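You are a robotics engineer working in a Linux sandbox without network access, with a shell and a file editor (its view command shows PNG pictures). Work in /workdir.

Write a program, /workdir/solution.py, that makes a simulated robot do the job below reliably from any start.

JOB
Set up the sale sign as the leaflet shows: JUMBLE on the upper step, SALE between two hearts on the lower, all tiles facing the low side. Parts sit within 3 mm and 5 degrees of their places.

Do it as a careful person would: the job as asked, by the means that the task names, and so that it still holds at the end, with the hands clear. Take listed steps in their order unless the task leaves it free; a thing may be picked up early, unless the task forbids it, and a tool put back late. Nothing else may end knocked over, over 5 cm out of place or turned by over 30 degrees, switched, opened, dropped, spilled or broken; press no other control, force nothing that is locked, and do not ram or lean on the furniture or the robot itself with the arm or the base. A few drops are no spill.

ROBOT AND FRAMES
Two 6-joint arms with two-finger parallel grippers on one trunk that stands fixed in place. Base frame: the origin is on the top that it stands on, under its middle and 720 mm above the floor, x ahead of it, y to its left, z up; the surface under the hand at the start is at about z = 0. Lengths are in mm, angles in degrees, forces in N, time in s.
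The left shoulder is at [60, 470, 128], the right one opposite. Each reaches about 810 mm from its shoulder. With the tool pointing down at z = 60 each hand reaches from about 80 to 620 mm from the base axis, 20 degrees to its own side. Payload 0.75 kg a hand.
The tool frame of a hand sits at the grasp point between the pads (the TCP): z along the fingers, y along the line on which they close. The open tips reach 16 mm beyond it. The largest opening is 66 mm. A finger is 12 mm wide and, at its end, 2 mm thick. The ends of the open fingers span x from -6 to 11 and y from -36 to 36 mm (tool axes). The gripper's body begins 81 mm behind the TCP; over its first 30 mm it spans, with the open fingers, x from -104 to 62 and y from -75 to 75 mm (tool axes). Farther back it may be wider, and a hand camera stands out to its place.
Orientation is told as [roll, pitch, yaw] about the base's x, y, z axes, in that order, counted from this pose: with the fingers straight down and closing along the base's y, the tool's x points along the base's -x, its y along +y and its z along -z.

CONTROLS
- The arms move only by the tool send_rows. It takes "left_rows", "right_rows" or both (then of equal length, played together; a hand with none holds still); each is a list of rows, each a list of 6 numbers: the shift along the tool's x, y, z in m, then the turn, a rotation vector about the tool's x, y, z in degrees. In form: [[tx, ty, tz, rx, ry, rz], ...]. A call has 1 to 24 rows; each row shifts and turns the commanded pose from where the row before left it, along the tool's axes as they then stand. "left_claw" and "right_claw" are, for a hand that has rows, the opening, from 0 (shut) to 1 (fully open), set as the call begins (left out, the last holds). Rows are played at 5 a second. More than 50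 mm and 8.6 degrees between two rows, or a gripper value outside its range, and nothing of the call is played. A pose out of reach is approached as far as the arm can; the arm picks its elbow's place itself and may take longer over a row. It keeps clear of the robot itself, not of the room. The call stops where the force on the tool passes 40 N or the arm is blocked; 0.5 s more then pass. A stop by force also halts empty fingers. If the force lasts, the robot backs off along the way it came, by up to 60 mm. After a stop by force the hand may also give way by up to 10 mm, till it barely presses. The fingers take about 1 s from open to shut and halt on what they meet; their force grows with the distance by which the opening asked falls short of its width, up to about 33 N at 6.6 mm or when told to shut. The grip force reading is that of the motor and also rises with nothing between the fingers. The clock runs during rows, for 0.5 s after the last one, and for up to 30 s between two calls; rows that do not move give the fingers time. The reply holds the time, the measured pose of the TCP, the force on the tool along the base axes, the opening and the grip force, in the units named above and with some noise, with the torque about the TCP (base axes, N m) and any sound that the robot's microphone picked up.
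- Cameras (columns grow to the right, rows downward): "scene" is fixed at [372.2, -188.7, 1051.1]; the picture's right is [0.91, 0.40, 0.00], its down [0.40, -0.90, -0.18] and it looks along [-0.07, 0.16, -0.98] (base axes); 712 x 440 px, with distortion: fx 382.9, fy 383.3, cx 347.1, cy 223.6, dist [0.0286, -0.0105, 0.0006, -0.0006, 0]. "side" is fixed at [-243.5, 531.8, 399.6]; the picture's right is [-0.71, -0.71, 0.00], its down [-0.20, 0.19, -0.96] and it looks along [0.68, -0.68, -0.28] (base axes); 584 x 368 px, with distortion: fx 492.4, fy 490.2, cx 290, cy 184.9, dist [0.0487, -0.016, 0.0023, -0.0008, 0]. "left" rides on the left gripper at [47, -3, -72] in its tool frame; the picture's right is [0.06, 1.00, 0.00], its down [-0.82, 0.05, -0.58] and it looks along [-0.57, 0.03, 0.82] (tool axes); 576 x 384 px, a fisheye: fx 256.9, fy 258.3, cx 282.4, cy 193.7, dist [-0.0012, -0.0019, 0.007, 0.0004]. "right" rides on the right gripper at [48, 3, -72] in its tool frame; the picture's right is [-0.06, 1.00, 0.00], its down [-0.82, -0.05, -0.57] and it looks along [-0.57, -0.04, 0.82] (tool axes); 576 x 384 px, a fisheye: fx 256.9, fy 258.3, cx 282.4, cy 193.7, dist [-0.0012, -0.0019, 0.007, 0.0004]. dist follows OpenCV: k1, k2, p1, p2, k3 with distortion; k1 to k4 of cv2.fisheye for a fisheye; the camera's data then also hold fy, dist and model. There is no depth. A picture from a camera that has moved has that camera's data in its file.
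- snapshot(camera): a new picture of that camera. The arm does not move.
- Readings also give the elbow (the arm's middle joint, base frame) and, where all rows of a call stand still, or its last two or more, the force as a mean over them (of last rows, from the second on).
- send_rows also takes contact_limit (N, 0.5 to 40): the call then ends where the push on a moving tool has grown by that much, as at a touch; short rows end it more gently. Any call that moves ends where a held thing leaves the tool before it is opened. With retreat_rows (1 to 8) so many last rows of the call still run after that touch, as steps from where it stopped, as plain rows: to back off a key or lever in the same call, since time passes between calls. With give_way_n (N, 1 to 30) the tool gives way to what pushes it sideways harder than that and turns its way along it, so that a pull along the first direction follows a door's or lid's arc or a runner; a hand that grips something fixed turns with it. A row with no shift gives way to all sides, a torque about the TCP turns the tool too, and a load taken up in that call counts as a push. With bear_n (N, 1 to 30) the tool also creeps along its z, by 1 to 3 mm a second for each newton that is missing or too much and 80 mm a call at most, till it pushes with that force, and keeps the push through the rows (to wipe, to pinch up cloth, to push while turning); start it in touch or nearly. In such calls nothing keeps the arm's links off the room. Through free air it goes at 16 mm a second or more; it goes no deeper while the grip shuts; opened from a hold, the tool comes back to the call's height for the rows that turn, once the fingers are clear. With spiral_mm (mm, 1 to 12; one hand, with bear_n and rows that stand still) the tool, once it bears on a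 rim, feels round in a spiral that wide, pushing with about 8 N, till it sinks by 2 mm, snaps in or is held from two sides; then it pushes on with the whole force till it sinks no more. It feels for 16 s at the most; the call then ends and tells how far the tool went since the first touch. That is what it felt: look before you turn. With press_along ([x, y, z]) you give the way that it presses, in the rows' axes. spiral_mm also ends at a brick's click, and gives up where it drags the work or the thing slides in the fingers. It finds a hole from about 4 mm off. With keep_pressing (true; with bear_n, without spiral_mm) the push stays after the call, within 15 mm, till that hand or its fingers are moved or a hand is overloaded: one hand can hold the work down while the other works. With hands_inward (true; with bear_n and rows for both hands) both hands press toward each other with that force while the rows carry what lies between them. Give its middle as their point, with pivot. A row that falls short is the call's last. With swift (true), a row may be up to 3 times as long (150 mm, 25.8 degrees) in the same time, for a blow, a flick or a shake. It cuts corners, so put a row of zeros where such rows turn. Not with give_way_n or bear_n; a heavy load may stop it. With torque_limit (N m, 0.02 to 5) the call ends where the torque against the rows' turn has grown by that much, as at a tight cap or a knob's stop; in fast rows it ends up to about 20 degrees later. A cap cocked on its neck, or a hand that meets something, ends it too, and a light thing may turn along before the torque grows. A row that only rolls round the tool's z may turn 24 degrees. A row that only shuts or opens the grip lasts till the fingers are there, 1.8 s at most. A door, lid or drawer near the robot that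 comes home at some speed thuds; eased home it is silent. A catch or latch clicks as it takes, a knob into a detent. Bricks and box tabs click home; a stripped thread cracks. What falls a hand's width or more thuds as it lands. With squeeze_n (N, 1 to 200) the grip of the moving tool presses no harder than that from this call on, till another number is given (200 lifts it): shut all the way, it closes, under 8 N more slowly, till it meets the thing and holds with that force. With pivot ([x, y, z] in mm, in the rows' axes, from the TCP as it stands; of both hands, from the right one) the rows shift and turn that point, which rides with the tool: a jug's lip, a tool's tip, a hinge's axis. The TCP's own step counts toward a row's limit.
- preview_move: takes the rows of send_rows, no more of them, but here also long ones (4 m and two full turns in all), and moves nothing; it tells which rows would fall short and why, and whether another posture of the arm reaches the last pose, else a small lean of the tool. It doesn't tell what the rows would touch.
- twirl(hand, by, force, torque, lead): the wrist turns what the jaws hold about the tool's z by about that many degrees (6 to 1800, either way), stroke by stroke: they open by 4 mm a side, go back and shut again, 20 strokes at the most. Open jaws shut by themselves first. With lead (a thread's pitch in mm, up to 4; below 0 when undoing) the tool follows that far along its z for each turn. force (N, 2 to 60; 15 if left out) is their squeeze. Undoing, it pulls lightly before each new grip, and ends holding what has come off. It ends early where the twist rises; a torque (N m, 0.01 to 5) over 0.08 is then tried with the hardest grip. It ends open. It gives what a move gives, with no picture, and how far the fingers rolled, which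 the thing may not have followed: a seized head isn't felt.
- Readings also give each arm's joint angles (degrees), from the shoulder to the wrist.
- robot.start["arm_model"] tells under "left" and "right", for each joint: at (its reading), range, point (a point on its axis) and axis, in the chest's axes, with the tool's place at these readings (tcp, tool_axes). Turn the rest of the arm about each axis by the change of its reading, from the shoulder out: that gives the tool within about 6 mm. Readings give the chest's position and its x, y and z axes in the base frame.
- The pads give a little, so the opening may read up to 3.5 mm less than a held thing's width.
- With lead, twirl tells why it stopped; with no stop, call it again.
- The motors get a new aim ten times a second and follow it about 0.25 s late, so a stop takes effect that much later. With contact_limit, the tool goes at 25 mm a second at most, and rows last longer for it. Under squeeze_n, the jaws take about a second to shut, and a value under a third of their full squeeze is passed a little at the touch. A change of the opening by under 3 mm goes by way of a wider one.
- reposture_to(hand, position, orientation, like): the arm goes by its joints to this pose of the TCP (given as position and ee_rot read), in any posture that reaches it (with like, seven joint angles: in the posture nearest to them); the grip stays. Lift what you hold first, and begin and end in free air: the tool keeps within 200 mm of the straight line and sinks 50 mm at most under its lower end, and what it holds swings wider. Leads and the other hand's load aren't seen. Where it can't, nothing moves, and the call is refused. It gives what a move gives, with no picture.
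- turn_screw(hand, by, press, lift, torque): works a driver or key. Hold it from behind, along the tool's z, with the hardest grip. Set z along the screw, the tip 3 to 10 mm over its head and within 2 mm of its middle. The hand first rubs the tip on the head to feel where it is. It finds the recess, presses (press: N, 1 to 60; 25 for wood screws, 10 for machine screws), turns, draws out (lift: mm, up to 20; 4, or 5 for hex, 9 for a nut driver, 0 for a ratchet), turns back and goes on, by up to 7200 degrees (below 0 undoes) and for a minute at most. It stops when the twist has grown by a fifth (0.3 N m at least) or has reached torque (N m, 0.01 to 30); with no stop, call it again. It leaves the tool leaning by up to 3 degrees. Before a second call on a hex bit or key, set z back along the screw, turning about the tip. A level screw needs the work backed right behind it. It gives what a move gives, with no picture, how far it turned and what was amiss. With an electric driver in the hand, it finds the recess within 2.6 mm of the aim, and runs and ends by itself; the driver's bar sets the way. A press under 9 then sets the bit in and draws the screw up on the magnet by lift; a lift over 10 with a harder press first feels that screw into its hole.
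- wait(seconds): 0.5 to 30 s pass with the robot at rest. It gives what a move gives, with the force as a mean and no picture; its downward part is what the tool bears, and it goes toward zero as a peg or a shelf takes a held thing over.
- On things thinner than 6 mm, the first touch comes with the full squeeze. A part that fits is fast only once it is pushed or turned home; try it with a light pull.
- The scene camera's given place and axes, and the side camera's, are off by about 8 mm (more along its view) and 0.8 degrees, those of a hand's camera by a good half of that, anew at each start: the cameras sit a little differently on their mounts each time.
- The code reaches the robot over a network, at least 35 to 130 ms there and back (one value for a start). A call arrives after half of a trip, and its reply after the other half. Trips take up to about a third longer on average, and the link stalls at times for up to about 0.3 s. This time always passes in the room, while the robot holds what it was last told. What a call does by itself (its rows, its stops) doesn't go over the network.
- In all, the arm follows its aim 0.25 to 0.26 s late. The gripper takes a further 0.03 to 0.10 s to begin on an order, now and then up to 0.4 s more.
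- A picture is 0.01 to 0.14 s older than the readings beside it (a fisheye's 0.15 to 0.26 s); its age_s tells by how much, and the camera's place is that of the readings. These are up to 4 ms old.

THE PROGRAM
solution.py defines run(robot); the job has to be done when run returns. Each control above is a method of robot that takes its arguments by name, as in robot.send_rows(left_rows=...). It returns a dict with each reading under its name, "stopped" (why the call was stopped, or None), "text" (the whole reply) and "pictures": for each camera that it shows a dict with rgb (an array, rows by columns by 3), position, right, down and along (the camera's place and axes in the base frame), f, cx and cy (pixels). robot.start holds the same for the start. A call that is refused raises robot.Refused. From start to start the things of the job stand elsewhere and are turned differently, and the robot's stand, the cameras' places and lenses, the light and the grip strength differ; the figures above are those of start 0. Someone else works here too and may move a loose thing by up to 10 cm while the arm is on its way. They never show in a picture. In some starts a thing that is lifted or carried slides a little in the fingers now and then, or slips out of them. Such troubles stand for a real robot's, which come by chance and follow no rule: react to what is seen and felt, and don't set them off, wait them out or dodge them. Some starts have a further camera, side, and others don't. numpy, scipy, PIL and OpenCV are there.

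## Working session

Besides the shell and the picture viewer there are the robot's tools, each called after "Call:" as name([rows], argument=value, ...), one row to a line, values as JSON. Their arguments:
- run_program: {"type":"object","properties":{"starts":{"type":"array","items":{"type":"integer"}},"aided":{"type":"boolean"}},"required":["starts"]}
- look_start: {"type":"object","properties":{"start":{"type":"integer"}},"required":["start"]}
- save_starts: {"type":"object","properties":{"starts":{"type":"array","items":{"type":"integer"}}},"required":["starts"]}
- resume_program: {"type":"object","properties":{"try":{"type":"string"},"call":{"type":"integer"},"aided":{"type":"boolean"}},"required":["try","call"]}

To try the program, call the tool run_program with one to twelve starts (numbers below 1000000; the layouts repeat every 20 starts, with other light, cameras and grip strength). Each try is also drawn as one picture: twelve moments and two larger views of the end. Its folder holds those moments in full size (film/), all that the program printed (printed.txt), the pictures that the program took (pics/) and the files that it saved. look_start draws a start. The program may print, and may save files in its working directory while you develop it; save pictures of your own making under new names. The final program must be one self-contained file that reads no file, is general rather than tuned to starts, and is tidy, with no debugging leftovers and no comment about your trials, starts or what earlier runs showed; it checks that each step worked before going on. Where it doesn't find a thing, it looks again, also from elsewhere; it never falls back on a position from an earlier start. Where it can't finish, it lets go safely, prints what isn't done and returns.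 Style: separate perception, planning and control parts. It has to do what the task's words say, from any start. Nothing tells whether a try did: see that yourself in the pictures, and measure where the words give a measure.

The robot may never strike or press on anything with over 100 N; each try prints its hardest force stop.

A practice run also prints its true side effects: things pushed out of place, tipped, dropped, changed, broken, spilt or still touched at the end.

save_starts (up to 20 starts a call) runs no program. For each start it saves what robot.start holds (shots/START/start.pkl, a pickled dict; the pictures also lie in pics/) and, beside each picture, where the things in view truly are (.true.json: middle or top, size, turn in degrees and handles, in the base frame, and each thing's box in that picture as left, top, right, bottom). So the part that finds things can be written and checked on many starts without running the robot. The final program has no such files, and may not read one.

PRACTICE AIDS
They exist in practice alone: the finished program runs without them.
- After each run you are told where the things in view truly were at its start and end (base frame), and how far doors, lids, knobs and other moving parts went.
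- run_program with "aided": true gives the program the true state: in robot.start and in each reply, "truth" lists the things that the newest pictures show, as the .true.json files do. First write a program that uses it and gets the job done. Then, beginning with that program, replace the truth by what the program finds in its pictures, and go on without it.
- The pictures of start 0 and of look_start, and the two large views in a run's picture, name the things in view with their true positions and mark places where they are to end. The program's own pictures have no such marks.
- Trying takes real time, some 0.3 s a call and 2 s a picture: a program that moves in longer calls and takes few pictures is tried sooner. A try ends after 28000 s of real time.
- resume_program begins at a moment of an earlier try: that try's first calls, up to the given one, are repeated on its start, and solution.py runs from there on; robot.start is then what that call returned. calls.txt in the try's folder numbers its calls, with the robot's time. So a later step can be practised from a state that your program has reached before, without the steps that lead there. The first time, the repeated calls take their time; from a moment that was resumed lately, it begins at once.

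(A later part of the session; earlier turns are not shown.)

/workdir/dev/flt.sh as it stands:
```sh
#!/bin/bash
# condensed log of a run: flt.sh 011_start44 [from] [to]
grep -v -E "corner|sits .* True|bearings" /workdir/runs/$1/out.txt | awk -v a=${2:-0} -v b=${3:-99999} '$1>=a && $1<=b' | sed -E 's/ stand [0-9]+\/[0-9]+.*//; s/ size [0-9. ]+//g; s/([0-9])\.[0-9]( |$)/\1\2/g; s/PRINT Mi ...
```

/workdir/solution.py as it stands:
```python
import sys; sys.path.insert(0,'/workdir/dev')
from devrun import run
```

Call:
run_program(starts=[140,141,142,143,144,145,146,147,149,152,153,156], aided=true)

```text
start 140: the program ran to its end; ended at 1080 s after 647 calls; force stops 0; side effects: none; picture: runs/014_start140/film.png
truly, at the start (base frame, mm): red letter tile middle [475.0, 108.0, 42.0], turned -99.0 degrees; orange letter tile middle [345.0, -415.0, 42.0], turned -88.0 degrees; yellow letter tile middle [308.0, -314.0, 42.0], turned -68.0 degrees; green letter tile middle [430.0, 195.0, 42.0], turned -86.0 degrees; blue letter tile middle [237.0, -319.0, 42.0], turned 16.0 degrees; purple letter tile middle [220.0, 108.0, 42.0], turned -106.0 degrees; heart tile middle [260.0, 195.0, 42.0], turned -108.0 degrees; teal letter tile middle [308.0, 125.0, 42.0], turned 25.0 degrees; pink letter tile middle [430.0, -415.0, 42.0], turned -99.0 degrees; blue letter tile middle [475.0, -328.0, 42.0], turned -100.0 degrees; purple letter tile middle [390.0, 108.0, 42.0], turned -72.0 degrees; heart tile middle [357.0, 207.0, 42.0], turned 136.0 degrees; stepped sign stand middle [317.0, -110.0, 51.0], turned -90.0 degrees; cream job board middle [345.0, -110.0, 6.0], turned -90.0 degrees; brown letter tile middle [390.0, -328.0, 42.0],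 turned -78.0 degrees; grey letter tile middle [260.0, -415.0, 42.0], turned -91.0 degrees
truly, at the end (base frame, mm): red letter tile middle [345.0, 10.0, 106.0], turned -90.0 degrees; orange letter tile middle [345.0, -38.0, 106.0], turned -90.0 degrees; yellow letter tile middle [345.0, -86.0, 106.0], turned -90.0 degrees; green letter tile middle [345.0, -134.0, 106.0], turned -90.0 degrees; blue letter tile middle [345.0, -183.0, 106.0], turned -90.0 degrees; purple letter tile middle [289.0, -182.0, 56.0], turned -90.0 degrees; heart tile middle [289.0, -230.0, 56.0], turned -90.0 degrees; teal letter tile middle [289.0, -38.0, 56.0], turned -90.0 degrees; pink letter tile middle [289.0, -86.0, 56.0], turned -90.0 degrees; blue letter tile middle [289.0, -134.0, 56.0], turned -90.0 degrees; purple letter tile middle [345.0, -230.0, 106.0], turned -90.0 degrees; heart tile middle [289.0, 9.0, 56.0], turned -89.0 degrees; grey letter tile middle [260.0, -415.0, 42.0], turned -91.0 degrees; brown letter tile middle [390.0, -328.0, 42.0], turned -78.0 degrees; stepped sign stand middle [317.0, -110.0, 51.0], turned -90.0 degrees; cream job board middle [345.0, -110.0, 6.0], turned -90.0 degrees
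Mishap: (injected) it left the tool
Mishap: (injected) it left the tool
Mishap: (injected) it left the tool
Mishap: the blue tile doesn't show where it was
Mishap: the blue tile doesn't show where it was
The sign is set up.

start 141: the program ran to its end; ended at 1053 s after 662 calls; force stops 0; side effects: none; picture: runs/014_start141/film.png
truly, at the start (base frame, mm): red letter tile middle [488.0, 119.0, 42.0], turned 79.0 degrees; orange letter tile middle [345.0, -415.0, 42.0], turned -88.0 degrees; yellow letter tile middle [313.0, -345.0, 42.0], turned -178.0 degrees; green letter tile middle [430.0, 195.0, 42.0], turned -86.0 degrees; blue letter tile middle [220.0, -328.0, 42.0], turned -85.0 degrees; purple letter tile middle [220.0, 108.0, 42.0], turned -106.0 degrees; heart tile middle [260.0, 195.0, 42.0], turned -108.0 degrees; teal letter tile middle [305.0, 108.0, 42.0], turned -78.0 degrees; pink letter tile middle [430.0, -415.0, 42.0], turned -99.0 degrees; blue letter tile middle [475.0, -328.0, 42.0], turned -100.0 degrees; purple letter tile middle [371.0, 106.0, 42.0], turned -172.0 degrees; heart tile middle [345.0, 195.0, 42.0], turned -91.0 degrees; stepped sign stand middle [317.0, -110.0, 51.0], turned -90.0 degrees; cream job board middle [345.0, -110.0, 6.0], turned -90.0 degrees; brown letter tile middle [390.0, -328.0, 42.0], turned -78.0 degrees; grey letter tile middle [260.0, -415.0, 42.0], turned -91.0 degrees
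truly, at the end (base frame, mm): red letter tile middle [344.0, 10.0, 106.0], turned -90.0 degrees; orange letter tile middle [344.0, -39.0, 106.0], turned -90.0 degrees; yellow letter tile middle [344.0, -87.0, 106.0], turned -90.0 degrees; green letter tile middle [345.0, -135.0, 106.0], turned -90.0 degrees; blue letter tile middle [345.0, -182.0, 106.0], turned -90.0 degrees; purple letter tile middle [289.0, -182.0, 56.0], turned -89.0 degrees; heart tile middle [289.0, -230.0, 56.0], turned -90.0 degrees; teal letter tile middle [289.0, -38.0, 56.0], turned -90.0 degrees; pink letter tile middle [289.0, -86.0, 56.0], turned -90.0 degrees; blue letter tile middle [289.0, -135.0, 56.0], turned -90.0 degrees; purple letter tile middle [345.0, -230.0, 106.0], turned -90.0 degrees; heart tile middle [288.0, 10.0, 56.0], turned -90.0 degrees; grey letter tile middle [260.0, -415.0, 42.0], turned -91.0 degrees; brown letter tile middle [390.0, -328.0, 42.0], turned -78.0 degrees; stepped sign stand middle [317.0, -111.0, 51.0], turned -90.0 degrees; cream job board middle [345.0, -110.0, 6.0], turned -90.0 degrees
Mishap: (injected) it left the tool
Mishap: (injected) it left the tool
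Mishap: the white tile doesn't show where it was
Mishap: (injected) it left the tool
Mishap: the white tile doesn't show where it was
The sign is set up.

start 142: the program ran to its end; ended at 1101 s after 735 calls; force stops 0; side effects: sign tile is still touched; picture: runs/014_start142/film.png
truly, at the start (base frame, mm): red letter tile middle [525.0, 58.0, 42.0], turned -99.0 degrees; orange letter tile middle [395.0, -465.0, 42.0], turned -88.0 degrees; yellow letter tile middle [347.0, -364.0, 42.0], turned 110.0 degrees; green letter tile middle [480.0, 145.0, 42.0], turned -86.0 degrees; blue letter tile middle [270.0, -378.0, 42.0], turned -85.0 degrees; purple letter tile middle [270.0, 58.0, 42.0], turned -106.0 degrees; heart tile middle [310.0, 145.0, 42.0], turned -108.0 degrees; teal letter tile middle [355.0, 58.0, 42.0], turned -78.0 degrees; pink letter tile middle [480.0, -465.0, 42.0], turned -99.0 degrees; blue letter tile middle [525.0, -378.0, 42.0], turned -100.0 degrees; purple letter tile middle [440.0, 58.0, 42.0], turned -72.0 degrees; heart tile middle [395.0, 145.0, 42.0], turned -91.0 degrees; stepped sign stand middle [367.0, -160.0, 51.0], turned -90.0 degrees; cream job board middle [395.0, -160.0, 6.0], turned -90.0 degrees; brown letter tile middle [440.0, -378.0, 42.0], turned -78.0 degrees; grey letter tile middle [310.0, -465.0, 42.0], turned -91.0 degrees
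truly, at the end (base frame, mm): red letter tile middle [395.0, -40.0, 106.0], turned -90.0 degrees; orange letter tile middle [395.0, -88.0, 106.0], turned -90.0 degrees; yellow letter tile middle [395.0, -136.0, 106.0], turned -90.0 degrees; green letter tile middle [395.0, -184.0, 106.0], turned -90.0 degrees; blue letter tile middle [395.0, -232.0, 106.0], turned -90.0 degrees; purple letter tile middle [339.0, -232.0, 56.0], turned -90.0 degrees; heart tile middle [339.0, -40.0, 56.0], turned -89.0 degrees; teal letter tile middle [339.0, -88.0, 56.0], turned -90.0 degrees; pink letter tile middle [339.0, -136.0, 56.0], turned -90.0 degrees; blue letter tile middle [339.0, -184.0, 56.0], turned -90.0 degrees; purple letter tile middle [395.0, -280.0, 106.0], turned -90.0 degrees; heart tile middle [333.0, -283.0, 69.0], turned -88.0 degrees; stepped sign stand middle [367.0, -160.0, 51.0], turned -90.0 degrees; brown letter tile middle [440.0, -378.0, 42.0], turned -78.0 degrees; cream job board middle [395.0, -160.0, 6.0], turned -90.0 degrees; grey letter tile middle [310.0, -465.0, 42.0], turned -91.0 degrees
Mishap: the tile did not get down to the board
Mishap while clearing the hands: the tile doesn't show in the fingers
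Mishap while clearing the hands: the place for the tile is no longer free
Mishap: the green tile doesn't show where it was
Mishap: the green tile doesn't show where it was
Mishap: (injected) it left the tool
Mishap: the right arm was stopped: stopped in row 7 (right hand): the held thing left the tool; the commanded pose is now the measured one
Mishap: (injected) it left the tool
EXCEPTION

start 143: the program ran to its end; ended at 1101 s after 696 calls; force stops 0; side effects: none; picture: runs/014_start143/film.png
truly, at the start (base frame, mm): red letter tile middle [525.0, 108.0, 42.0], turned -99.0 degrees; orange letter tile middle [401.0, -397.0, 42.0], turned 102.0 degrees; yellow letter tile middle [355.0, -328.0, 42.0], turned -95.0 degrees; green letter tile middle [498.0, 199.0, 42.0], turned 15.0 degrees; blue letter tile middle [270.0, -328.0, 42.0], turned -85.0 degrees; purple letter tile middle [270.0, 108.0, 42.0], turned -106.0 degrees; heart tile middle [310.0, 195.0, 42.0], turned -108.0 degrees; teal letter tile middle [355.0, 108.0, 42.0], turned -78.0 degrees; pink letter tile middle [467.0, -416.0, 42.0], turned -36.0 degrees; blue letter tile middle [525.0, -328.0, 42.0], turned -100.0 degrees; purple letter tile middle [440.0, 108.0, 42.0], turned -72.0 degrees; heart tile middle [395.0, 195.0, 42.0], turned -91.0 degrees; stepped sign stand middle [367.0, -110.0, 51.0], turned -90.0 degrees; cream job board middle [395.0, -110.0, 6.0], turned -90.0 degrees; brown letter tile middle [440.0, -328.0, 42.0], turned -78.0 degrees; grey letter tile middle [310.0, -415.0, 42.0], turned -91.0 degrees
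truly, at the end (base frame, mm): red letter tile middle [375.0, 10.0, 106.0], turned -86.0 degrees; orange letter tile middle [379.0, -38.0, 106.0], turned -86.0 degrees; yellow letter tile middle [383.0, -86.0, 106.0], turned -86.0 degrees; green letter tile middle [386.0, -134.0, 106.0], turned -86.0 degrees; blue letter tile middle [390.0, -181.0, 106.0], turned -86.0 degrees; purple letter tile middle [334.0, -185.0, 56.0], turned -86.0 degrees; heart tile middle [320.0, 6.0, 56.0], turned -86.0 degrees; teal letter tile middle [354.0, 109.0, 42.0], turned -81.0 degrees; pink letter tile middle [326.0, -90.0, 56.0], turned -86.0 degrees; blue letter tile middle [330.0, -138.0, 56.0], turned -86.0 degrees; purple letter tile middle [394.0, -229.0, 106.0], turned -86.0 degrees; heart tile middle [338.0, -233.0, 56.0], turned -86.0 degrees; grey letter tile middle [310.0, -415.0, 42.0], turned -91.0 degrees; brown letter tile middle [440.0, -328.0, 42.0], turned -78.0 degrees; stepped sign stand middle [357.0, -112.0, 51.0], turned -86.0 degrees; cream job board middle [395.0, -110.0, 6.0], turned -90.0 degrees
Mishap: (injected) it left the tool
Mishap while clearing the hands: the tile did not get down to the board
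Mishap: the red tile doesn't show where it was
Mishap: the place for the tile is no longer free
Mishap: (injected) it left the tool
Mishap: (injected) it left the tool
Mishap: the blue tile doesn't show where it was
EXCEPTION

start 144: the program ran to its end; ended at 1062 s after 699 calls; force stops 0; side effects: none; picture: runs/014_start144/film.png
truly, at the start (base frame, mm): red letter tile middle [525.0, 108.0, 42.0], turned -99.0 degrees; orange letter tile middle [413.0, -419.0, 42.0], turned 87.0 degrees; yellow letter tile middle [368.0, -313.0, 42.0], turned -3.0 degrees; green letter tile middle [480.0, 195.0, 42.0], turned -86.0 degrees; blue letter tile middle [275.0, -313.0, 42.0], turned 152.0 degrees; purple letter tile middle [270.0, 108.0, 42.0], turned -106.0 degrees; heart tile middle [310.0, 195.0, 42.0], turned -108.0 degrees; teal letter tile middle [355.0, 108.0, 42.0], turned -78.0 degrees; pink letter tile middle [480.0, -415.0, 42.0], turned -99.0 degrees; blue letter tile middle [513.0, -316.0, 42.0], turned -36.0 degrees; purple letter tile middle [440.0, 108.0, 42.0], turned -72.0 degrees; heart tile middle [385.0, 214.0, 42.0], turned 74.0 degrees; stepped sign stand middle [367.0, -110.0, 51.0], turned -90.0 degrees; cream job board middle [395.0, -110.0, 6.0], turned -90.0 degrees; brown letter tile middle [440.0, -328.0, 42.0], turned -78.0 degrees; grey letter tile middle [310.0, -415.0, 42.0], turned -91.0 degrees
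truly, at the end (base frame, mm): red letter tile middle [395.0, 10.0, 106.0], turned -90.0 degrees; orange letter tile middle [395.0, -38.0, 106.0], turned -90.0 degrees; yellow letter tile middle [395.0, -86.0, 106.0], turned -90.0 degrees; green letter tile middle [395.0, -134.0, 106.0], turned -90.0 degrees; blue letter tile middle [395.0, -182.0, 106.0], turned -90.0 degrees; purple letter tile middle [339.0, -182.0, 56.0], turned -90.0 degrees; heart tile middle [339.0, -230.0, 56.0], turned -90.0 degrees; teal letter tile middle [339.0, -38.0, 56.0], turned -89.0 degrees; pink letter tile middle [339.0, -86.0, 56.0], turned -90.0 degrees; blue letter tile middle [339.0, -134.0, 56.0], turned -90.0 degrees; purple letter tile middle [395.0, -230.0, 106.0], turned -90.0 degrees; heart tile middle [339.0, 10.0, 56.0], turned -90.0 degrees; grey letter tile middle [310.0, -415.0, 42.0], turned -91.0 degrees; brown letter tile middle [440.0, -328.0, 42.0], turned -78.0 degrees; stepped sign stand middle [367.0, -110.0, 51.0], turned -90.0 degrees; cream job board middle [395.0, -110.0, 6.0], turned -90.0 degrees
Mishap: the orange tile doesn't show where it was
Mishap: (injected) it left the tool
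Mishap: (injected) it left the tool
Mishap: (injected) it left the tool
The sign is set up.

start 145: the program ran to its end; ended at 761 s after 506 calls; force stops 0; side effects: none; picture: runs/014_start145/film.png
truly, at the start (base frame, mm): red letter tile middle [525.0, 108.0, 42.0], turned -99.0 degrees; orange letter tile middle [395.0, -415.0, 42.0], turned -88.0 degrees; yellow letter tile middle [370.0, -345.0, 42.0], turned 44.0 degrees; green letter tile middle [480.0, 195.0, 42.0], turned -86.0 degrees; blue letter tile middle [270.0, -328.0, 42.0], turned -85.0 degrees; purple letter tile middle [270.0, 108.0, 42.0], turned -106.0 degrees; heart tile middle [310.0, 195.0, 42.0], turned -108.0 degrees; teal letter tile middle [368.0, 123.0, 42.0], turned -116.0 degrees; pink letter tile middle [480.0, -415.0, 42.0], turned -99.0 degrees; blue letter tile middle [525.0, -328.0, 42.0], turned -100.0 degrees; purple letter tile middle [440.0, 108.0, 42.0], turned -72.0 degrees; heart tile middle [395.0, 195.0, 42.0], turned -91.0 degrees; stepped sign stand middle [367.0, -110.0, 51.0], turned -90.0 degrees; cream job board middle [395.0, -110.0, 6.0], turned -90.0 degrees; brown letter tile middle [440.0, -328.0, 42.0], turned -78.0 degrees; grey letter tile middle [310.0, -415.0, 42.0], turned -91.0 degrees
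truly, at the end (base frame, mm): red letter tile middle [395.0, 10.0, 106.0], turned -90.0 degrees; orange letter tile middle [395.0, -38.0, 106.0], turned -90.0 degrees; yellow letter tile middle [395.0, -86.0, 106.0], turned -90.0 degrees; green letter tile middle [467.0, -61.0, 21.0], turned 3.0 degrees; blue letter tile middle [395.0, -182.0, 106.0], turned -90.0 degrees; purple letter tile middle [339.0, -182.0, 56.0], turned -90.0 degrees; heart tile middle [339.0, 10.0, 56.0], turned -90.0 degrees; teal letter tile middle [339.0, -38.0, 56.0], turned -89.0 degrees; pink letter tile middle [339.0, -86.0, 56.0], turned -90.0 degrees; blue letter tile middle [339.0, -134.0, 56.0], turned -90.0 degrees; purple letter tile middle [395.0, -230.0, 106.0], turned -90.0 degrees; heart tile middle [339.0, -230.0, 56.0], turned -90.0 degrees; grey letter tile middle [310.0, -415.0, 42.0], turned -91.0 degrees; brown letter tile middle [440.0, -328.0, 42.0], turned -78.0 degrees; stepped sign stand middle [367.0, -110.0, 51.0], turned -90.0 degrees; cream job board middle [395.0, -110.0, 6.0], turned -90.0 degrees
Mishap: (injected) it left the tool
Giving up, since the tries are used up. Not done: B in pocket 4 of the upper step.

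start 146: the program ran to its end; ended at 959 s after 647 calls; force stops 0; side effects: none; picture: runs/014_start146/film.png
truly, at the start (base frame, mm): red letter tile middle [535.0, 104.0, 42.0], turned -67.0 degrees; orange letter tile middle [410.0, -413.0, 42.0], turned 57.0 degrees; yellow letter tile middle [355.0, -328.0, 42.0], turned -95.0 degrees; green letter tile middle [480.0, 195.0, 42.0], turned -86.0 degrees; blue letter tile middle [280.0, -346.0, 42.0], turned -39.0 degrees; purple letter tile middle [270.0, 108.0, 42.0], turned -106.0 degrees; heart tile middle [326.0, 194.0, 42.0], turned -70.0 degrees; teal letter tile middle [355.0, 108.0, 42.0], turned -78.0 degrees; pink letter tile middle [480.0, -415.0, 42.0], turned -99.0 degrees; blue letter tile middle [525.0, -328.0, 42.0], turned -100.0 degrees; purple letter tile middle [440.0, 108.0, 42.0], turned -72.0 degrees; heart tile middle [395.0, 195.0, 42.0], turned -91.0 degrees; stepped sign stand middle [367.0, -110.0, 51.0], turned -90.0 degrees; cream job board middle [395.0, -110.0, 6.0], turned -90.0 degrees; brown letter tile middle [440.0, -328.0, 42.0], turned -78.0 degrees; grey letter tile middle [310.0, -415.0, 42.0], turned -91.0 degrees
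truly, at the end (base frame, mm): red letter tile middle [394.0, 9.0, 106.0], turned -90.0 degrees; orange letter tile middle [395.0, -39.0, 106.0], turned -90.0 degrees; yellow letter tile middle [394.0, -86.0, 106.0], turned -89.0 degrees; green letter tile middle [394.0, -134.0, 106.0], turned -90.0 degrees; blue letter tile middle [394.0, -183.0, 106.0], turned -90.0 degrees; purple letter tile middle [339.0, -183.0, 56.0], turned -90.0 degrees; heart tile middle [338.0, 9.0, 56.0], turned -90.0 degrees; teal letter tile middle [338.0, -38.0, 56.0], turned -90.0 degrees; pink letter tile middle [338.0, -87.0, 56.0], turned -90.0 degrees; blue letter tile middle [338.0, -135.0, 56.0], turned -90.0 degrees; purple letter tile middle [395.0, -230.0, 106.0], turned -90.0 degrees; heart tile middle [339.0, -231.0, 56.0], turned -90.0 degrees; grey letter tile middle [310.0, -415.0, 42.0], turned -91.0 degrees; brown letter tile middle [440.0, -328.0, 42.0], turned -78.0 degrees; stepped sign stand middle [367.0, -111.0, 51.0], turned -90.0 degrees; cream job board middle [395.0, -110.0, 6.0], turned -90.0 degrees
Mishap: the red tile doesn't show where it was
Mishap: the yellow tile doesn't show where it was
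Mishap: the yellow tile doesn't show where it was
Mishap: (injected) it left the tool
Mishap: (injected) it left the tool
Mishap: the teal tile doesn't show where it was
The sign is set up.

start 147: the program ran to its end; ended at 907 s after 597 calls; force stops 0; side effects: none; picture: runs/014_start147/film.png
truly, at the start (base frame, mm): red letter tile middle [507.0, 96.0, 42.0], turned -152.0 degrees; orange letter tile middle [395.0, -415.0, 42.0], turned -88.0 degrees; yellow letter tile middle [355.0, -328.0, 42.0], turned -95.0 degrees; green letter tile middle [464.0, 181.0, 42.0], turned 55.0 degrees; blue letter tile middle [270.0, -328.0, 42.0], turned -85.0 degrees; purple letter tile middle [270.0, 108.0, 42.0], turned -106.0 degrees; heart tile middle [310.0, 195.0, 42.0], turned -108.0 degrees; teal letter tile middle [355.0, 108.0, 42.0], turned -78.0 degrees; pink letter tile middle [480.0, -415.0, 42.0], turned -99.0 degrees; blue letter tile middle [505.0, -319.0, 42.0], turned 84.0 degrees; purple letter tile middle [440.0, 108.0, 42.0], turned -72.0 degrees; heart tile middle [395.0, 195.0, 42.0], turned -91.0 degrees; stepped sign stand middle [368.0, -110.0, 51.0], turned -90.0 degrees; cream job board middle [395.0, -110.0, 6.0], turned -90.0 degrees; brown letter tile middle [440.0, -328.0, 42.0], turned -78.0 degrees; grey letter tile middle [310.0, -415.0, 42.0], turned -91.0 degrees
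truly, at the end (base frame, mm): red letter tile middle [395.0, 10.0, 106.0], turned -90.0 degrees; orange letter tile middle [395.0, -38.0, 106.0], turned -90.0 degrees; yellow letter tile middle [395.0, -86.0, 106.0], turned -90.0 degrees; green letter tile middle [395.0, -134.0, 106.0], turned -90.0 degrees; blue letter tile middle [395.0, -182.0, 106.0], turned -90.0 degrees; purple letter tile middle [339.0, -182.0, 56.0], turned -90.0 degrees; heart tile middle [339.0, -230.0, 56.0], turned -90.0 degrees; teal letter tile middle [339.0, -38.0, 56.0], turned -90.0 degrees; pink letter tile middle [339.0, -86.0, 56.0], turned -90.0 degrees; blue letter tile middle [339.0, -134.0, 56.0], turned -90.0 degrees; purple letter tile middle [395.0, -230.0, 106.0], turned -90.0 degrees; heart tile middle [339.0, 10.0, 56.0], turned -90.0 degrees; grey letter tile middle [310.0, -415.0, 42.0], turned -91.0 degrees; brown letter tile middle [440.0, -328.0, 42.0], turned -78.0 degrees; stepped sign stand middle [367.0, -110.0, 51.0], turned -90.0 degrees; cream job board middle [395.0, -110.0, 6.0], turned -90.0 degrees
Mishap: (injected) it left the tool
Mishap: (injected) it left the tool
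Mishap: (injected) it left the tool
The sign is set up.

start 149: the program ran to its end; ended at 1103 s after 707 calls; force stops 0; side effects: none; picture: runs/014_start149/film.png
truly, at the start (base frame, mm): red letter tile middle [525.0, 58.0, 42.0], turned -99.0 degrees; orange letter tile middle [395.0, -465.0, 42.0], turned -88.0 degrees; yellow letter tile middle [355.0, -378.0, 42.0], turned -95.0 degrees; green letter tile middle [480.0, 145.0, 42.0], turned -86.0 degrees; blue letter tile middle [270.0, -378.0, 42.0], turned -85.0 degrees; purple letter tile middle [252.0, 72.0, 42.0], turned 150.0 degrees; heart tile middle [310.0, 145.0, 42.0], turned -108.0 degrees; teal letter tile middle [345.0, 66.0, 42.0], turned 29.0 degrees; pink letter tile middle [477.0, -450.0, 42.0], turned 75.0 degrees; blue letter tile middle [525.0, -378.0, 42.0], turned -100.0 degrees; purple letter tile middle [422.0, 52.0, 42.0], turned -41.0 degrees; heart tile middle [395.0, 145.0, 42.0], turned -91.0 degrees; stepped sign stand middle [367.0, -160.0, 51.0], turned -90.0 degrees; cream job board middle [395.0, -160.0, 6.0], turned -90.0 degrees; brown letter tile middle [440.0, -378.0, 42.0], turned -78.0 degrees; grey letter tile middle [310.0, -465.0, 42.0], turned -91.0 degrees
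truly, at the end (base frame, mm): red letter tile middle [395.0, -40.0, 106.0], turned -90.0 degrees; orange letter tile middle [395.0, -89.0, 106.0], turned -90.0 degrees; yellow letter tile middle [395.0, -136.0, 106.0], turned -90.0 degrees; green letter tile middle [395.0, -184.0, 106.0], turned -90.0 degrees; blue letter tile middle [395.0, -232.0, 106.0], turned -90.0 degrees; purple letter tile middle [339.0, -232.0, 56.0], turned -90.0 degrees; heart tile middle [339.0, -40.0, 56.0], turned -90.0 degrees; teal letter tile middle [339.0, -88.0, 56.0], turned -90.0 degrees; pink letter tile middle [339.0, -136.0, 56.0], turned -90.0 degrees; blue letter tile middle [339.0, -184.0, 56.0], turned -90.0 degrees; purple letter tile middle [395.0, -280.0, 106.0], turned -90.0 degrees; heart tile middle [257.0, -9.0, 42.0], turned -120.0 degrees; grey letter tile middle [310.0, -465.0, 42.0], turned -91.0 degrees; brown letter tile middle [440.0, -378.0, 42.0], turned -78.0 degrees; stepped sign stand middle [367.0, -160.0, 51.0], turned -90.0 degrees; cream job board middle [395.0, -160.0, 6.0], turned -90.0 degrees
Mishap: (injected) it left the tool
Mishap: the orange tile doesn't show where it was
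Mishap: (injected) it left the tool
Mishap: (injected) it left the tool
Mishap: the white tile doesn't show where it was
Mishap: the blue tile doesn't show where it was
EXCEPTION

start 152: the program ran to its end; ended at 845 s after 541 calls; force stops 0; side effects: none; picture: runs/014_start152/film.png
truly, at the start (base frame, mm): red letter tile middle [475.0, 58.0, 42.0], turned -99.0 degrees; orange letter tile middle [339.0, -447.0, 42.0], turned -92.0 degrees; yellow letter tile middle [305.0, -378.0, 42.0], turned -95.0 degrees; green letter tile middle [430.0, 145.0, 42.0], turned -86.0 degrees; blue letter tile middle [220.0, -378.0, 42.0], turned -85.0 degrees; purple letter tile middle [220.0, 58.0, 42.0], turned -106.0 degrees; heart tile middle [248.0, 143.0, 42.0], turned -109.0 degrees; teal letter tile middle [305.0, 58.0, 42.0], turned -78.0 degrees; pink letter tile middle [437.0, -454.0, 42.0], turned 30.0 degrees; blue letter tile middle [475.0, -378.0, 42.0], turned -100.0 degrees; purple letter tile middle [390.0, 58.0, 42.0], turned -72.0 degrees; heart tile middle [345.0, 145.0, 42.0], turned -91.0 degrees; stepped sign stand middle [317.0, -160.0, 51.0], turned -90.0 degrees; cream job board middle [345.0, -160.0, 6.0], turned -90.0 degrees; brown letter tile middle [390.0, -378.0, 42.0], turned -78.0 degrees; sale sign leaflet middle [644.0, -179.0, 133.0], turned -90.0 degrees
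truly, at the end (base frame, mm): red letter tile middle [345.0, -40.0, 106.0], turned -90.0 degrees; orange letter tile middle [345.0, -88.0, 106.0], turned -90.0 degrees; yellow letter tile middle [345.0, -136.0, 106.0], turned -90.0 degrees; green letter tile middle [345.0, -184.0, 106.0], turned -90.0 degrees; blue letter tile middle [345.0, -232.0, 106.0], turned -90.0 degrees; purple letter tile middle [289.0, -232.0, 56.0], turned -90.0 degrees; heart tile middle [289.0, -280.0, 56.0], turned -90.0 degrees; teal letter tile middle [300.0, -90.0, 65.0], turned -90.0 degrees; pink letter tile middle [289.0, -136.0, 56.0], turned -90.0 degrees; blue letter tile middle [289.0, -184.0, 56.0], turned -90.0 degrees; purple letter tile middle [345.0, -280.0, 106.0], turned -90.0 degrees; heart tile middle [289.0, -40.0, 56.0], turned -90.0 degrees; grey letter tile middle [260.0, -465.0, 42.0], turned -91.0 degrees; brown letter tile middle [390.0, -378.0, 42.0], turned -78.0 degrees; stepped sign stand middle [317.0, -160.0, 51.0], turned -90.0 degrees; cream job board middle [345.0, -160.0, 6.0], turned -90.0 degrees
Mishap: (injected) it left the tool
Mishap: (injected) it left the tool
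Mishap: the purple tile doesn't show where it was
Mishap: (injected) it left the tool
Giving up, since the tries are used up. Not done: S in pocket 2 of the lower step.

start 153: the program ran to its end; ended at 846 s after 546 calls; force stops 0; side effects: none; picture: runs/014_start153/film.png
truly, at the start (base frame, mm): red letter tile middle [525.0, 108.0, 42.0], turned -99.0 degrees; orange letter tile middle [395.0, -415.0, 42.0], turned -88.0 degrees; yellow letter tile middle [355.0, -328.0, 42.0], turned -95.0 degrees; green letter tile middle [480.0, 195.0, 42.0], turned -86.0 degrees; blue letter tile middle [270.0, -328.0, 42.0], turned -85.0 degrees; purple letter tile middle [288.0, 124.0, 42.0], turned 0.0 degrees; heart tile middle [313.0, 182.0, 42.0], turned 77.0 degrees; teal letter tile middle [355.0, 108.0, 42.0], turned -78.0 degrees; pink letter tile middle [472.0, -434.0, 42.0], turned 47.0 degrees; blue letter tile middle [525.0, -328.0, 42.0], turned -100.0 degrees; purple letter tile middle [440.0, 108.0, 42.0], turned -72.0 degrees; heart tile middle [395.0, 195.0, 42.0], turned -91.0 degrees; stepped sign stand middle [367.0, -110.0, 51.0], turned -90.0 degrees; cream job board middle [395.0, -110.0, 6.0], turned -90.0 degrees; brown letter tile middle [440.0, -328.0, 42.0], turned -78.0 degrees; grey letter tile middle [310.0, -415.0, 42.0], turned -91.0 degrees
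truly, at the end (base frame, mm): red letter tile middle [395.0, 10.0, 106.0], turned -90.0 degrees; orange letter tile middle [395.0, -38.0, 106.0], turned -90.0 degrees; yellow letter tile middle [395.0, -86.0, 106.0], turned -90.0 degrees; green letter tile middle [395.0, -134.0, 106.0], turned -90.0 degrees; blue letter tile middle [395.0, -182.0, 106.0], turned -90.0 degrees; purple letter tile middle [339.0, -182.0, 56.0], turned -90.0 degrees; heart tile middle [339.0, 10.0, 56.0], turned -90.0 degrees; teal letter tile middle [339.0, -38.0, 56.0], turned -90.0 degrees; pink letter tile middle [339.0, -86.0, 56.0], turned -90.0 degrees; blue letter tile middle [339.0, -134.0, 56.0], turned -90.0 degrees; purple letter tile middle [395.0, -230.0, 106.0], turned -90.0 degrees; heart tile middle [339.0, -230.0, 56.0], turned -90.0 degrees; grey letter tile middle [310.0, -415.0, 42.0], turned -91.0 degrees; brown letter tile middle [440.0, -328.0, 42.0], turned -78.0 degrees; stepped sign stand middle [367.0, -110.0, 51.0], turned -90.0 degrees; cream job board middle [395.0, -110.0, 6.0], turned -90.0 degrees
Mishap: (injected) it left the tool
Mishap: the green tile doesn't show where it was
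Mishap: (injected) it left the tool
Mishap: (injected) it left the tool
The sign is set up.

start 156: the program ran to its end; ended at 1078 s after 675 calls; force stops 0; side effects: none; picture: runs/014_start156/film.png
truly, at the start (base frame, mm): red letter tile middle [475.0, 108.0, 42.0], turned -99.0 degrees; orange letter tile middle [345.0, -415.0, 42.0], turned -88.0 degrees; yellow letter tile middle [305.0, -328.0, 42.0], turned -95.0 degrees; green letter tile middle [430.0, 195.0, 42.0], turned -86.0 degrees; blue letter tile middle [220.0, -328.0, 42.0], turned -85.0 degrees; purple letter tile middle [220.0, 108.0, 42.0], turned -106.0 degrees; heart tile middle [260.0, 195.0, 42.0], turned -108.0 degrees; teal letter tile middle [305.0, 108.0, 42.0], turned -78.0 degrees; pink letter tile middle [430.0, -415.0, 42.0], turned -99.0 degrees; blue letter tile middle [486.0, -322.0, 42.0], turned 35.0 degrees; purple letter tile middle [390.0, 108.0, 42.0], turned -72.0 degrees; heart tile middle [345.0, 195.0, 42.0], turned -91.0 degrees; stepped sign stand middle [317.0, -110.0, 51.0], turned -90.0 degrees; cream job board middle [345.0, -110.0, 6.0], turned -90.0 degrees; brown letter tile middle [390.0, -328.0, 42.0], turned -78.0 degrees; sale sign leaflet middle [640.0, -110.0, 133.0], turned -90.0 degrees
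truly, at the end (base frame, mm): red letter tile middle [345.0, 10.0, 106.0], turned -90.0 degrees; orange letter tile middle [345.0, -38.0, 106.0], turned -90.0 degrees; yellow letter tile middle [345.0, -86.0, 106.0], turned -89.0 degrees; green letter tile middle [345.0, -134.0, 106.0], turned -90.0 degrees; blue letter tile middle [345.0, -182.0, 106.0], turned -90.0 degrees; purple letter tile middle [345.0, -230.0, 106.0], turned -90.0 degrees; heart tile middle [289.0, -230.0, 56.0], turned -90.0 degrees; teal letter tile middle [289.0, -38.0, 56.0], turned -90.0 degrees; pink letter tile middle [289.0, -86.0, 56.0], turned -90.0 degrees; blue letter tile middle [289.0, -134.0, 56.0], turned -90.0 degrees; purple letter tile middle [289.0, -182.0, 56.0], turned -90.0 degrees; heart tile middle [289.0, 10.0, 56.0], turned -90.0 degrees; grey letter tile middle [260.0, -415.0, 42.0], turned -91.0 degrees; brown letter tile middle [390.0, -328.0, 42.0], turned -78.0 degrees; stepped sign stand middle [317.0, -110.0, 51.0], turned -90.0 degrees; cream job board middle [345.0, -110.0, 6.0], turned -90.0 degrees
Mishap: the yellow tile doesn't show where it was
Mishap: (injected) it left the tool
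Mishap: the purple tile doesn't show where it was
Mishap: (injected) it left the tool
Mishap: the pink tile doesn't show where it was
Mishap: the white tile doesn't show where it was
The sign is set up.
```

```bash
cd /workdir; cp dev/solution_013.py solution.py; for s in 145 152; do echo == $s; dev/flt.sh 014_start$s | grep -v -E "take .* True|set_down" | head -24; done; echo == 143; dev/flt.sh 014_start143 | head -70
```

```text
== 145
   86   add brown 309 26 42 up 0 0 1 q0.72 face 0 top 0
  232 FAULT drop green at 385 -137 171
  235 : (injected) it left the tool
  238 search green [ 385.59 -137.57  157.59]
  261   add green 466 -60 21 up 1 0 -0 q1.00 face 7 top 0
  261   stray green 4 spot 474 -62 9 truth 467 -61 21
  261   lacking []
  277 read_face blue 2 4
  377 read_face white 2 4
  508 FAULT brown believed at 383 -346 not 434 -328
  519 read_face purple 2 4
  757 PRINT Giving up, since the tries are used up. Not done: B in pocket 4 of the upper step.
== 152
   93 FAULT drop red at 213 -12 91
   96 : (injected) it left the tool
   99 search red [213.35 -12.15 103.94]
  121   add red 213 -12 42 up -0 0 1 q1.00 face 3 top 2
  121   stray red 4 spot 225 -14 9 truth 208 -12 42
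  121   lacking []
  502 FAULT drop teal at 285 -95 116
  506 : (injected) it left the tool
  508 search teal [286.69 -95.12 106.21]
  527   add teal 304 -92 65 up -0 0 0 q1.00 face 5 top 5
  527   stray teal 4 spot 305 -90 49 truth 300 -90 65
  527   lacking []
  540 read_face pink 2 4
  616 FAULT purple believed at 190 3 not 226 56
  622   add purple 226 56 42 up 0 0 1 q0.86 face 0 top 1
  622 : the purple tile doesn't show where it was
  638 read_face purple 2 3
  690 FAULT drop white at 256 134 88
  694 : (injected) it left the tool
  696 search white [255.37 129.52 101.51]
  734   stray white 4 spot 190 -40 9 truth 248 136 42.0| 289 -40 56
  734   add white 256 134 39 up 0 0 1 q0.83 face 0 top 1
  734   lacking []
  744 read_face white 2 3
== 143
   58 take left red True w42/41 moved -1 -0 -0 at 525 111 43 off -0 -0 -0
   72 set_down 258 40 42
   87 take right red True w18/16 moved -1 -0 -0 at 258 41 41 off -0 0 0
   98 FAULT drop red at 388 8 143
  101 : (injected) it left the tool
  116  while clearing the hands: the tile did not get down to the board
  136 set_down 479 -137 42
  142 : the red tile doesn't show where it was
  144 search red [ 477.81 -137.43   42.  ]
  162   add red 453 -122 33 up 0 -1 -0 q1.00 face 1 top 0
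  162   stray red 4 spot 475 -125 9 truth 451 -126 33
  162   lacking []
  169 read_face red 2 1
  187 take right red True w18/16 moved 0 -0 -0 at 452 -122 33 off -2 1 -0
  207 set_down 479 -137 42
  217 take right red True w18/16 moved -0 -0 0 at 480 -137 42 off -0 0 0
  250 take right orange True w18/16 moved 0 0 0 at 405 -395 41 off -1 -0 -0
  283 take right yellow True w18/16 moved -0 -0 0 at 359 -325 42 off -1 0 -0
  301 FAULT stand believed at 297 -109 not 369 -108
  315 take left green True w18/16 moved -0 -1 -0 at 498 202 43 off -0 1 -0
  323 : the place for the tile is no longer free
  325 seek_stand
  338   stand 358 -109
  358 set_down 258 -49 42
  375 take right green True w18/16 moved -0 0 0 at 257 -48 42 off 2 -0 0
  404 take right blue True w18/16 moved 0 0 1 at 273 -326 41 off -0 -0 -0
  436 take left purple True w18/16 moved -0 -0 -1 at 440 110 43 off 1 1 -0
  454 set_down 258 -49 42
  470 take right purple True w18/16 moved -0 -0 0 at 257 -49 42 off 0 -0 0
  500 take left white True w18/16 moved -0 -0 -0 at 394 197 43 off 1 -0 -0
  509 FAULT drop white at 374 115 188
  512 : (injected) it left the tool
  514 search white [365.56  94.44 189.61]
  522   stray white 2 spot 531 8 9 truth 310 195 42.0| 433 208 21
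  539   stray white 2 spot 557 -47 9 truth 310 195 42.0| 433 208 21
  575   stray white 4 spot 325 65 9 truth 310 195 42.0| 433 208 21
  575   add white 432 212 18 up -1 0 -0 q0.90 face 2 top 2
  575   lacking []
  590 take left white True w18/16 moved -0 0 1 at 308 197 42 off 1 1 0
  607 set_down 258 -49 42
  625 take right white True w18/16 moved -0 0 0 at 257 -48 42 off 0 0 0
  626 FAULT drop white at 259 -45 90
  629 : (injected) it left the tool
  631 search white [260  -46.49 102.35]
  667   stray white 4 spot 258 -48 9 truth 259 -47 42.0| 433 208 21
  667   add white 259 -45 40 up -0 0 1 q0.99 face 0 top 0
  698   stray white 4 spot 252 -271 9 truth 259 -47 42.0| 433 208 21
  741   stray white 4 spot 244 1 9 truth 259 -47 42.0| 433 208 21
  770   stray white 4 spot 544 -208 9 truth 259 -47 42.0| 433 208 21
  793   stray white 2 spot 564 -40 9 truth 259 -47 42.0| 433 208 21
  821   stray white 4 spot 239 -418 9 truth 259 -47 42.0| 433 208 21
  857   stray white 4 spot 243 8 9 truth 259 -47 42.0| 433 208 21
  857   add white 432 211 19 up -1 -0 -0 q0.96 face 1 top 1
  857   add teal 367 99 33 up 0 -1 0 q0.79 face 0 top 0
  857   lacking []
  871 read_face white 2 2
  882 take right white True w18/16 moved -0 0 0 at 259 -45 42 off 0 0 0
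  913 take right pink True w18/16 moved -0 -0 -0 at 471 -413 42 off -0 -0 0
  942 read_face blue 2 4
  942 FAULT blue believed at 500 -412 not 529 -325
  949   add blue 528 -325 43 up -0 0 1 q0.82 face 0 top 0
  949 : the blue tile doesn't show where it was
  958 read_face blue 2 2
  970 take right blue True w18/16 moved -0 0 -0 at 528 -324 42 off 0 1 0
 1001 take right purple True w18/16 moved -0 0 -0 at 269 109 41 off 0 1 -0
 1039 take left white True w42/40 moved -1 -1 0 at 431 212 21 off -0 -0 -0
 1060 set_down 259 -139 42
 1079 take right white True w18/16 moved 0 0 0 at 258 -138 41 off 1 -0 -0
```

```bash
cd /workdir && ls && cmp solution.py dev/solution_013.py && echo same && wc -l src/*.py
```

```text
build.sh
dev
m1.png
m2.png
pics
runs
shots
solution.py
src
start0
same
    16 src/00_head.py
    95 src/10_geometry.py
   235 src/20_model.py
   236 src/30_vision.py
   156 src/35_stand.py
   278 src/37_tiles.py
    91 src/38_fallen.py
   308 src/39_scene.py
   324 src/50_plan.py
   121 src/60_control.py
   460 src/70_job.py
  2320 total
```

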